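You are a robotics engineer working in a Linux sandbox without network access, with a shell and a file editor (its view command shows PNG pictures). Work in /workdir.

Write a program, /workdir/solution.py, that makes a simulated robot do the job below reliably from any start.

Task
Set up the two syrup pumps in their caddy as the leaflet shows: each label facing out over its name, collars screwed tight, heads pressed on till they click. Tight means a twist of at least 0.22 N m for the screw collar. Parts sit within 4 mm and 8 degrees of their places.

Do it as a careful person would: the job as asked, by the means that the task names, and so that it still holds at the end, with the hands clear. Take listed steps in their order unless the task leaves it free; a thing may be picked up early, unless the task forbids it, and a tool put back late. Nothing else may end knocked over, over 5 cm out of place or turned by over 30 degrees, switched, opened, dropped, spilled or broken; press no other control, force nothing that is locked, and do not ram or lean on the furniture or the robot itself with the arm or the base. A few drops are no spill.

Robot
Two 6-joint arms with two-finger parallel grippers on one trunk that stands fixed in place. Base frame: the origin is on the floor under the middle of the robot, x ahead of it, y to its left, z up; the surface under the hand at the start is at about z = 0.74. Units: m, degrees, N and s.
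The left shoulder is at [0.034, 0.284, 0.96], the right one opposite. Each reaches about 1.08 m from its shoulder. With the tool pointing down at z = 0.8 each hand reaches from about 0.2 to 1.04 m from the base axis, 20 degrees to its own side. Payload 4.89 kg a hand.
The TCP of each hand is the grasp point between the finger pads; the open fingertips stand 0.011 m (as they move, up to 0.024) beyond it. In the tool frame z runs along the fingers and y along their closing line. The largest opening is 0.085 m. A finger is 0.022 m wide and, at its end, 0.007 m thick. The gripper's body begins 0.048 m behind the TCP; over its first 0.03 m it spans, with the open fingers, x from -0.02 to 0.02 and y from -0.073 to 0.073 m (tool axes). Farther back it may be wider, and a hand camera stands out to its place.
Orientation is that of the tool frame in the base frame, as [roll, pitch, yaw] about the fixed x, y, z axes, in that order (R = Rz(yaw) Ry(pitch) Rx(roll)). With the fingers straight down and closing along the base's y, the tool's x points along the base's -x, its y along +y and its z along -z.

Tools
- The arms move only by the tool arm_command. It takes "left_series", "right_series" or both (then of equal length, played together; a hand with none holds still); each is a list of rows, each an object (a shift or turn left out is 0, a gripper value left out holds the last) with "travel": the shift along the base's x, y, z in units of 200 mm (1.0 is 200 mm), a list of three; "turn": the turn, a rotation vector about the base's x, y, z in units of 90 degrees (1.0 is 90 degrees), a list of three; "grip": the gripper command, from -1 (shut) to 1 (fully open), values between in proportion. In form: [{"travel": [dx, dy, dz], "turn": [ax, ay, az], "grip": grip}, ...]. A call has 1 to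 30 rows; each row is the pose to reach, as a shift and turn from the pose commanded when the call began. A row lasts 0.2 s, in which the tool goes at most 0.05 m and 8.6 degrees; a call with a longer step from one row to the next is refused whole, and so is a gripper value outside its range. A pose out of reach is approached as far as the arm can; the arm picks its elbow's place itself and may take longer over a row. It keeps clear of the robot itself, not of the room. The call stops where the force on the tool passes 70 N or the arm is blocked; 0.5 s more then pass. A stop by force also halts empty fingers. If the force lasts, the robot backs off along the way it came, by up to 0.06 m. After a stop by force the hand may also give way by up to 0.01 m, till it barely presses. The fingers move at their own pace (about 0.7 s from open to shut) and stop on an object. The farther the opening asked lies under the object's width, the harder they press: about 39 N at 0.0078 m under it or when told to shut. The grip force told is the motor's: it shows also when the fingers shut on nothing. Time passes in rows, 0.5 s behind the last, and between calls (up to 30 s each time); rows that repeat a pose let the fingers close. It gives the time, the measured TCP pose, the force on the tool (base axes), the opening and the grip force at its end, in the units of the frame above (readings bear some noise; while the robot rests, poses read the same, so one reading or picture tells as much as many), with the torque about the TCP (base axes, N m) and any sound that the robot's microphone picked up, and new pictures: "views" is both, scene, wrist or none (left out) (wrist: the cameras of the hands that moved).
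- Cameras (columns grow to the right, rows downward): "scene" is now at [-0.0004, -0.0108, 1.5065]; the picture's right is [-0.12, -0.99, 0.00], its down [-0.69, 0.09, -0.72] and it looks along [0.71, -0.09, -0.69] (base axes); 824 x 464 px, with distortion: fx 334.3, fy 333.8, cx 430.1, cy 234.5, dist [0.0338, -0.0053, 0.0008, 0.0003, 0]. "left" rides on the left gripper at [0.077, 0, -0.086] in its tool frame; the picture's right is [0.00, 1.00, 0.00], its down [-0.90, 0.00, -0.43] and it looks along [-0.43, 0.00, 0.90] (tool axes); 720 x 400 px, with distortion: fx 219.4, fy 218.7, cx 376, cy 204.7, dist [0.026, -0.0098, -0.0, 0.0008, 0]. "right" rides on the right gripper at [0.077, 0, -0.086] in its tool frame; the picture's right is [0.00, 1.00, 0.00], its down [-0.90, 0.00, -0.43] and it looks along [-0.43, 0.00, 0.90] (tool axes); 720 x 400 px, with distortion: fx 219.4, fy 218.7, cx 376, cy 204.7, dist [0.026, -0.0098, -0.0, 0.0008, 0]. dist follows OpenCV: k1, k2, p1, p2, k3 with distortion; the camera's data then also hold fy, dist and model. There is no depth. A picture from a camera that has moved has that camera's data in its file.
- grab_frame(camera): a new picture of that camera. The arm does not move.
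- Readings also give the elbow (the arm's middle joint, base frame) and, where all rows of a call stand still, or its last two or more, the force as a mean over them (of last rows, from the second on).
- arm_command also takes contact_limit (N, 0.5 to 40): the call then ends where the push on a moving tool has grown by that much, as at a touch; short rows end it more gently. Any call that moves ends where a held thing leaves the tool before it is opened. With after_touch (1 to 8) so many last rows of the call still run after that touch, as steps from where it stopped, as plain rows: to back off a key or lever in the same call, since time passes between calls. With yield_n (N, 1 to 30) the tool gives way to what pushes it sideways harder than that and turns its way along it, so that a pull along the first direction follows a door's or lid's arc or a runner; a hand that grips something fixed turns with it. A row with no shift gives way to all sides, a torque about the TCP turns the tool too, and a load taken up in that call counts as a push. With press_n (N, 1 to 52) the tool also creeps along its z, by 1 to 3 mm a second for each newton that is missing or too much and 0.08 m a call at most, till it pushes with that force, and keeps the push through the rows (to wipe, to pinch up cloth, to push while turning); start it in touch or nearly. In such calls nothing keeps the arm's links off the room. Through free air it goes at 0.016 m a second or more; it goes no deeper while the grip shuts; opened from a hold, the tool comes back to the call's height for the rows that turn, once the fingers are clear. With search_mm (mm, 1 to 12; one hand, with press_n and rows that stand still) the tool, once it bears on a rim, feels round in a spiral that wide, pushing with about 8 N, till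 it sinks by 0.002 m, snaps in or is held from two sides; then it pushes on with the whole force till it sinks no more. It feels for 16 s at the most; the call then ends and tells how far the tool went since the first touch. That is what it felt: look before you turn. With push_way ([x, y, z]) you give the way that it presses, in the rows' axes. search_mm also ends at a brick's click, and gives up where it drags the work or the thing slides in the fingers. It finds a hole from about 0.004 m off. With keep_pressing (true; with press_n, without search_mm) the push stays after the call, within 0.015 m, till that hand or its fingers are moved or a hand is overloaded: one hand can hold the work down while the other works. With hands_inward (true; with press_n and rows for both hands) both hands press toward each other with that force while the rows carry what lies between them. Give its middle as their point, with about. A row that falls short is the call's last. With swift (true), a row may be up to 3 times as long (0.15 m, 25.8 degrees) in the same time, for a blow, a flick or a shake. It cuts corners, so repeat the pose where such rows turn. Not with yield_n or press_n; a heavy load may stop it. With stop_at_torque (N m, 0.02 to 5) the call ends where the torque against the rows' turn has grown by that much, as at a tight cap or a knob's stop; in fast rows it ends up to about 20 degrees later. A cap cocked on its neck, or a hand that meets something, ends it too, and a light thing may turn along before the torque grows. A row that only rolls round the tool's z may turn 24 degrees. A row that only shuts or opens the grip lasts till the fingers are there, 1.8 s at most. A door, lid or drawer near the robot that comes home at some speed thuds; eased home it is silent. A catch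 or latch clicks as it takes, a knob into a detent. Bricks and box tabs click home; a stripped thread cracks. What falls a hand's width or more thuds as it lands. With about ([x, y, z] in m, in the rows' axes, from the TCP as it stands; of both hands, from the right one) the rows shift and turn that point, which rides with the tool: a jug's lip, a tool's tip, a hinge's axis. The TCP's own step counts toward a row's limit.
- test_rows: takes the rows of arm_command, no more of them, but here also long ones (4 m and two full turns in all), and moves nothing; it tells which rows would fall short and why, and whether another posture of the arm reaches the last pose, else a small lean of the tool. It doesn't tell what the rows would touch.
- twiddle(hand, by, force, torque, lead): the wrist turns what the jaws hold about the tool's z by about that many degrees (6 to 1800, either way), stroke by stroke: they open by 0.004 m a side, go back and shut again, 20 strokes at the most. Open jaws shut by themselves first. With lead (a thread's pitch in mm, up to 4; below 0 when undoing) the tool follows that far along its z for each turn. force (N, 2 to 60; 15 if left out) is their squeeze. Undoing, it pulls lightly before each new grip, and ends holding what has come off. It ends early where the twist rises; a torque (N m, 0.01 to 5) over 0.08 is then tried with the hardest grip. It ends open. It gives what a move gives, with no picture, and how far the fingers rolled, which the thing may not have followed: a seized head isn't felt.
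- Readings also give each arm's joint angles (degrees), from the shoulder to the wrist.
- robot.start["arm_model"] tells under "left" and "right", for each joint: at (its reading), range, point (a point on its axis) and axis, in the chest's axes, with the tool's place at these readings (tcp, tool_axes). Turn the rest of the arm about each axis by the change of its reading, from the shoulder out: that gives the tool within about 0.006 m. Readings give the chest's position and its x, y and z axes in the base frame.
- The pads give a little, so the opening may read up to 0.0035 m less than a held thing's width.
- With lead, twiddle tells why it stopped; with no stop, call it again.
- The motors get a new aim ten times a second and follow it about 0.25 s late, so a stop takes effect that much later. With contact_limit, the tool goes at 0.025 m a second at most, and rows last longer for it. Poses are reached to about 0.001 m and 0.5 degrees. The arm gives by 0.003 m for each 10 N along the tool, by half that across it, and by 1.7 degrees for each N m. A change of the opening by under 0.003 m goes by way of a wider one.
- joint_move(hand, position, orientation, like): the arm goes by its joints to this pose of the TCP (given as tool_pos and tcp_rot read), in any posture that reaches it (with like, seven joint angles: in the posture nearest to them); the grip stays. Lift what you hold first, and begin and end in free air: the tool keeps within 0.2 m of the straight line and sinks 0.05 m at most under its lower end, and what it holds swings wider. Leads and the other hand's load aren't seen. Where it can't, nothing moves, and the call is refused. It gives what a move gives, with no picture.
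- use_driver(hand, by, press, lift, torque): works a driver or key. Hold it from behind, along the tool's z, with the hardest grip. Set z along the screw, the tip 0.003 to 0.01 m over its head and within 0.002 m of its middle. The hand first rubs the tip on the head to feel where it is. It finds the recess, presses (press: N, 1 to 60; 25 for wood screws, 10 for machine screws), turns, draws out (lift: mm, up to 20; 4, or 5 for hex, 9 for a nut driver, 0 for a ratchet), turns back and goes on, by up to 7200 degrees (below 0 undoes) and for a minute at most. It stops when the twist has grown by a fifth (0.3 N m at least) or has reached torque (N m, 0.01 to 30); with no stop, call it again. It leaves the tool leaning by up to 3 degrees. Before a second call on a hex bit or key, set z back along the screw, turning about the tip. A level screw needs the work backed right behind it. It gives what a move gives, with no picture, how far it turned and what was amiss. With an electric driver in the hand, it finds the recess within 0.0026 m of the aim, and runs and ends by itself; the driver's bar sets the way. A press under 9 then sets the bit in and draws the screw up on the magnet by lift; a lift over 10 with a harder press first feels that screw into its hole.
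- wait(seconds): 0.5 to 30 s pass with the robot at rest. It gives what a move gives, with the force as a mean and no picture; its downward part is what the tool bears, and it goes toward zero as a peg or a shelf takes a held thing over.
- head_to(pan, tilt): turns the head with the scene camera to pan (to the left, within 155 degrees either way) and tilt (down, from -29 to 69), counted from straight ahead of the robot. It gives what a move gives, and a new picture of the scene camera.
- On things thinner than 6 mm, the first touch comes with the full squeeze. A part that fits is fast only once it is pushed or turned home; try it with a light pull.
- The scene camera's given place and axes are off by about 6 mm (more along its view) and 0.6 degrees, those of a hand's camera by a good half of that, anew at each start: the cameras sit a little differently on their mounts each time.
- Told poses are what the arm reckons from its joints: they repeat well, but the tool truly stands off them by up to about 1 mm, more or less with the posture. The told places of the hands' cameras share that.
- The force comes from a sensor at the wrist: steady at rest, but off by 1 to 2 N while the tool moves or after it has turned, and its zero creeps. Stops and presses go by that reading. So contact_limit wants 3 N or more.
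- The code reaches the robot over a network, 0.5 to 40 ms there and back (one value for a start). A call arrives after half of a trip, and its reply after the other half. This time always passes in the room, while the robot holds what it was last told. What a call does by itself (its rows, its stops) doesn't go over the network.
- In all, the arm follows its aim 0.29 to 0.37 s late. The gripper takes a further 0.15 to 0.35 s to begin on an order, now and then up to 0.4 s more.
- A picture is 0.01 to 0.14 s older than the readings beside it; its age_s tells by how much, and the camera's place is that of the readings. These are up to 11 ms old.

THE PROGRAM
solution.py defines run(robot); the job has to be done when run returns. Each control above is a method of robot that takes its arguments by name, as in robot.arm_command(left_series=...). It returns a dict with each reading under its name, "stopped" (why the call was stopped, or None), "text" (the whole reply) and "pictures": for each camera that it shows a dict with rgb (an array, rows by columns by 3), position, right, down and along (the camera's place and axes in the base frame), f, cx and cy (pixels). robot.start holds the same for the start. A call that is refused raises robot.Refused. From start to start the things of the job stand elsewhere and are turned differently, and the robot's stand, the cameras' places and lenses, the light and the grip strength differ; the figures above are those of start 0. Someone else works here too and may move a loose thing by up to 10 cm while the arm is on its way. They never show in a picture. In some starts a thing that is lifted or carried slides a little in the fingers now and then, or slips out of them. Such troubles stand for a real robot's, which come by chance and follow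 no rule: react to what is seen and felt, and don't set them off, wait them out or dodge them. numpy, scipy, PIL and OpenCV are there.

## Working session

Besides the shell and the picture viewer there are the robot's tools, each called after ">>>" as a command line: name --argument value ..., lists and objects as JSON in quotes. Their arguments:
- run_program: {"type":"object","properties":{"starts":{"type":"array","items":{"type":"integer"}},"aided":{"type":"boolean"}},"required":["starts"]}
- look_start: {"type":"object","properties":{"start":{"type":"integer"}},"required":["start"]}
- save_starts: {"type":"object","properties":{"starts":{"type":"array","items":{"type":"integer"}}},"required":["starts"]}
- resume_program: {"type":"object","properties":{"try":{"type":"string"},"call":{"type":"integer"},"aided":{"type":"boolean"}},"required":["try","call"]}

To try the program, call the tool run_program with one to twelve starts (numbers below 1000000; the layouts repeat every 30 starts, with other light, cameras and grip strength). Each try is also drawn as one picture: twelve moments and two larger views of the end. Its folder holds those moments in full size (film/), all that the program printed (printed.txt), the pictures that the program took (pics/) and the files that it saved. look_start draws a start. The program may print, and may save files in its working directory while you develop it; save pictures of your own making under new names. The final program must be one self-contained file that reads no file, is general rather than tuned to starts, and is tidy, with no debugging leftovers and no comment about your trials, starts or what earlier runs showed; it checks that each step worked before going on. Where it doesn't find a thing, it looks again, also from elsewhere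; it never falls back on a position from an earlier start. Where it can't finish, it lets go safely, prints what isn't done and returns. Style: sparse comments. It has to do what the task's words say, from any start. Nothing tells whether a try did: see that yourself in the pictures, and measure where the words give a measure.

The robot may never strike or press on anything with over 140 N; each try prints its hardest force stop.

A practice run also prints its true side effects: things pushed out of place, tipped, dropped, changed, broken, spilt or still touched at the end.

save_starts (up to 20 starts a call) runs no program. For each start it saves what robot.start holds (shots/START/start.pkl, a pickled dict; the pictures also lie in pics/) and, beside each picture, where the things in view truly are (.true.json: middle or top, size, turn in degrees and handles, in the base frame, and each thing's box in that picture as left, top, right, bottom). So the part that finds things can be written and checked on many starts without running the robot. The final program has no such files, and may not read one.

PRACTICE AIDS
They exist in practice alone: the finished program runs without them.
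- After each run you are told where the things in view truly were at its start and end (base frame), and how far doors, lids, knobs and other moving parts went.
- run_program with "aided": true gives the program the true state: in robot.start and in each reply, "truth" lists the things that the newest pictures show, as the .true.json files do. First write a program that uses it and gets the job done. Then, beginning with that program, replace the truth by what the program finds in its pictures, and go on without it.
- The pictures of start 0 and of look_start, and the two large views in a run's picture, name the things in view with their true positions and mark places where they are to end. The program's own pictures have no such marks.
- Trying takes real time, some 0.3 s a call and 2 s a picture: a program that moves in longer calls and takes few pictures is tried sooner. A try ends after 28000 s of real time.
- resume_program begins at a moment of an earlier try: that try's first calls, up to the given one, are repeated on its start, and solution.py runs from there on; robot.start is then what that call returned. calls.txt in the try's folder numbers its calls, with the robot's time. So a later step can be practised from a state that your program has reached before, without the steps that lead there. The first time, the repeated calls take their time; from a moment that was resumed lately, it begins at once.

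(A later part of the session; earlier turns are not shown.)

View /tmp/a.png

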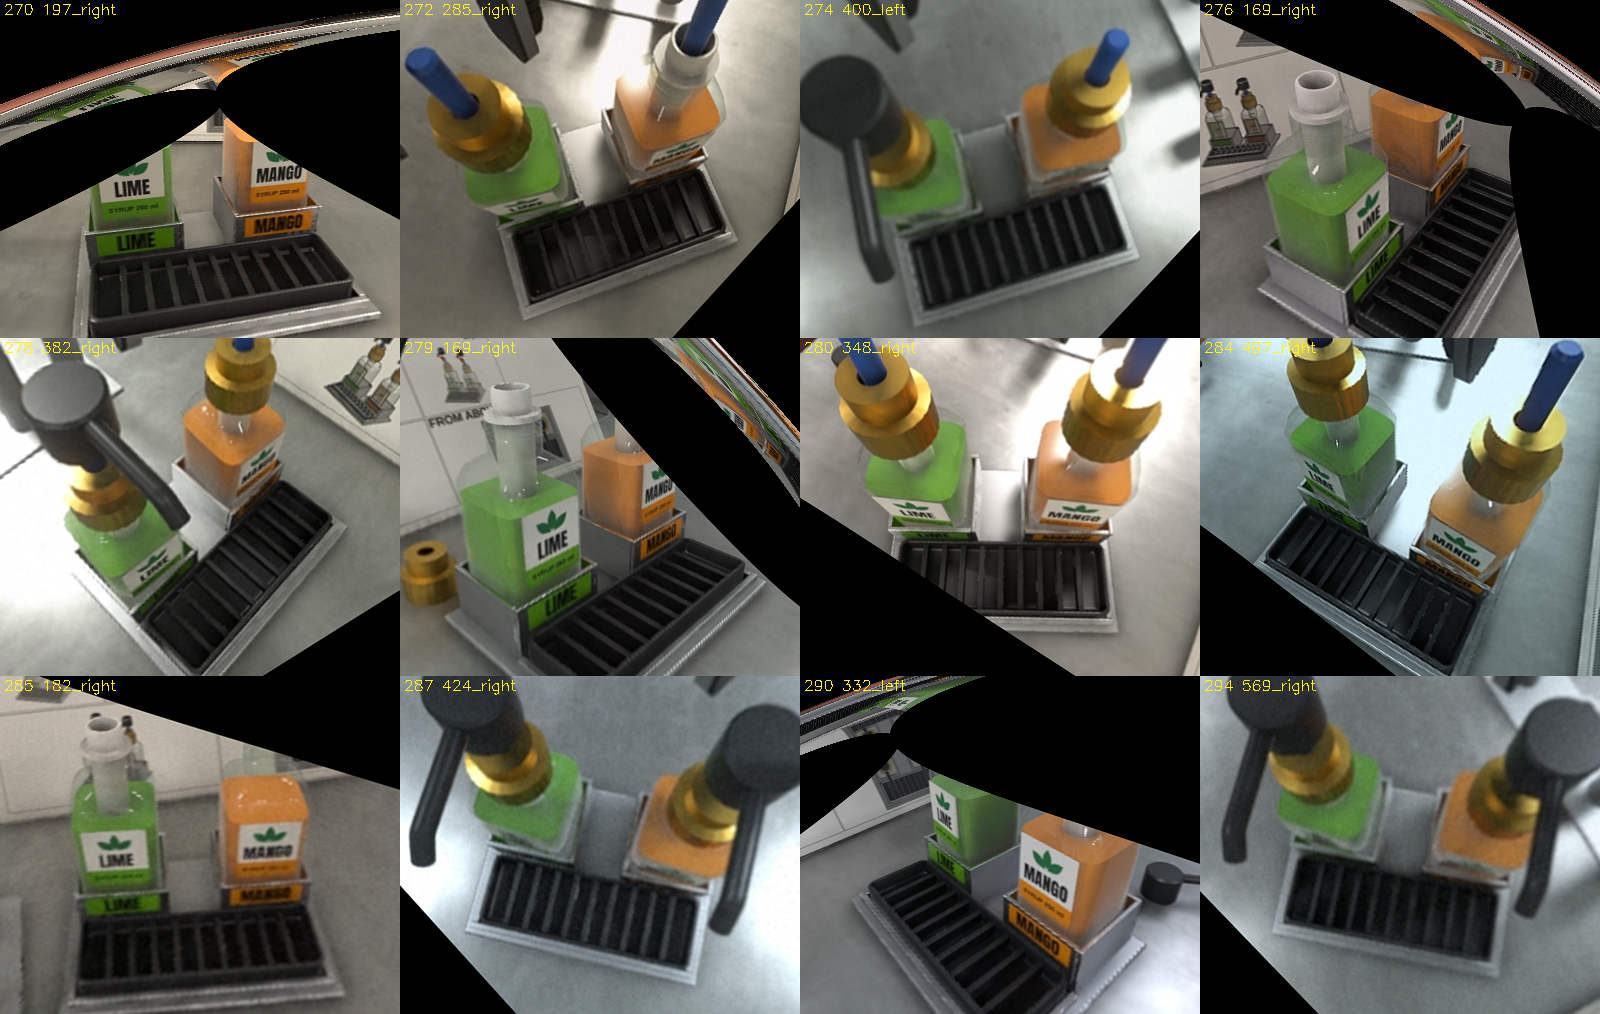

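View /tmp/b.png

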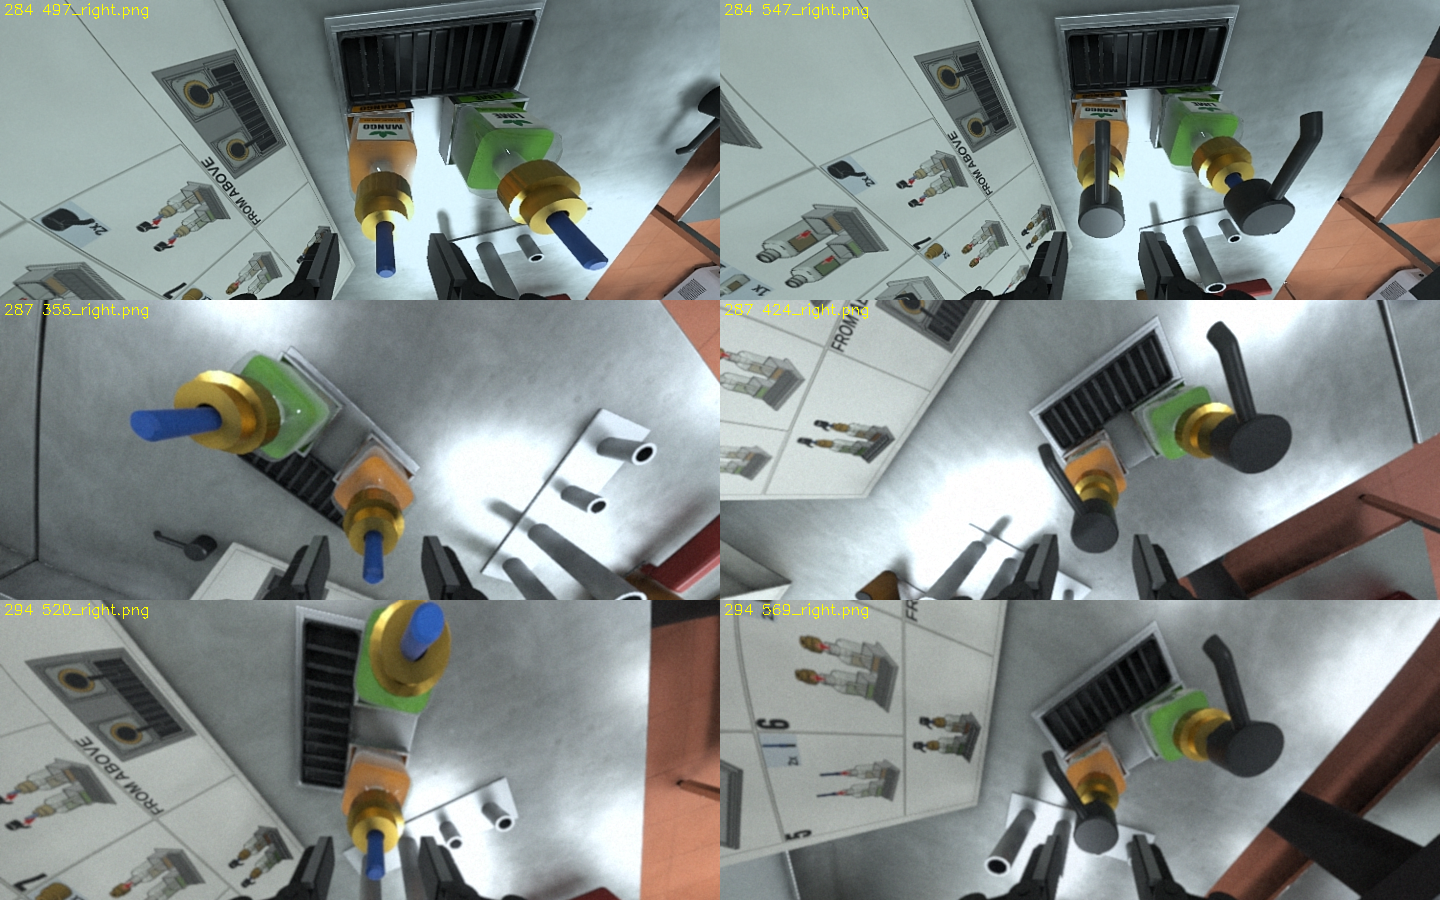

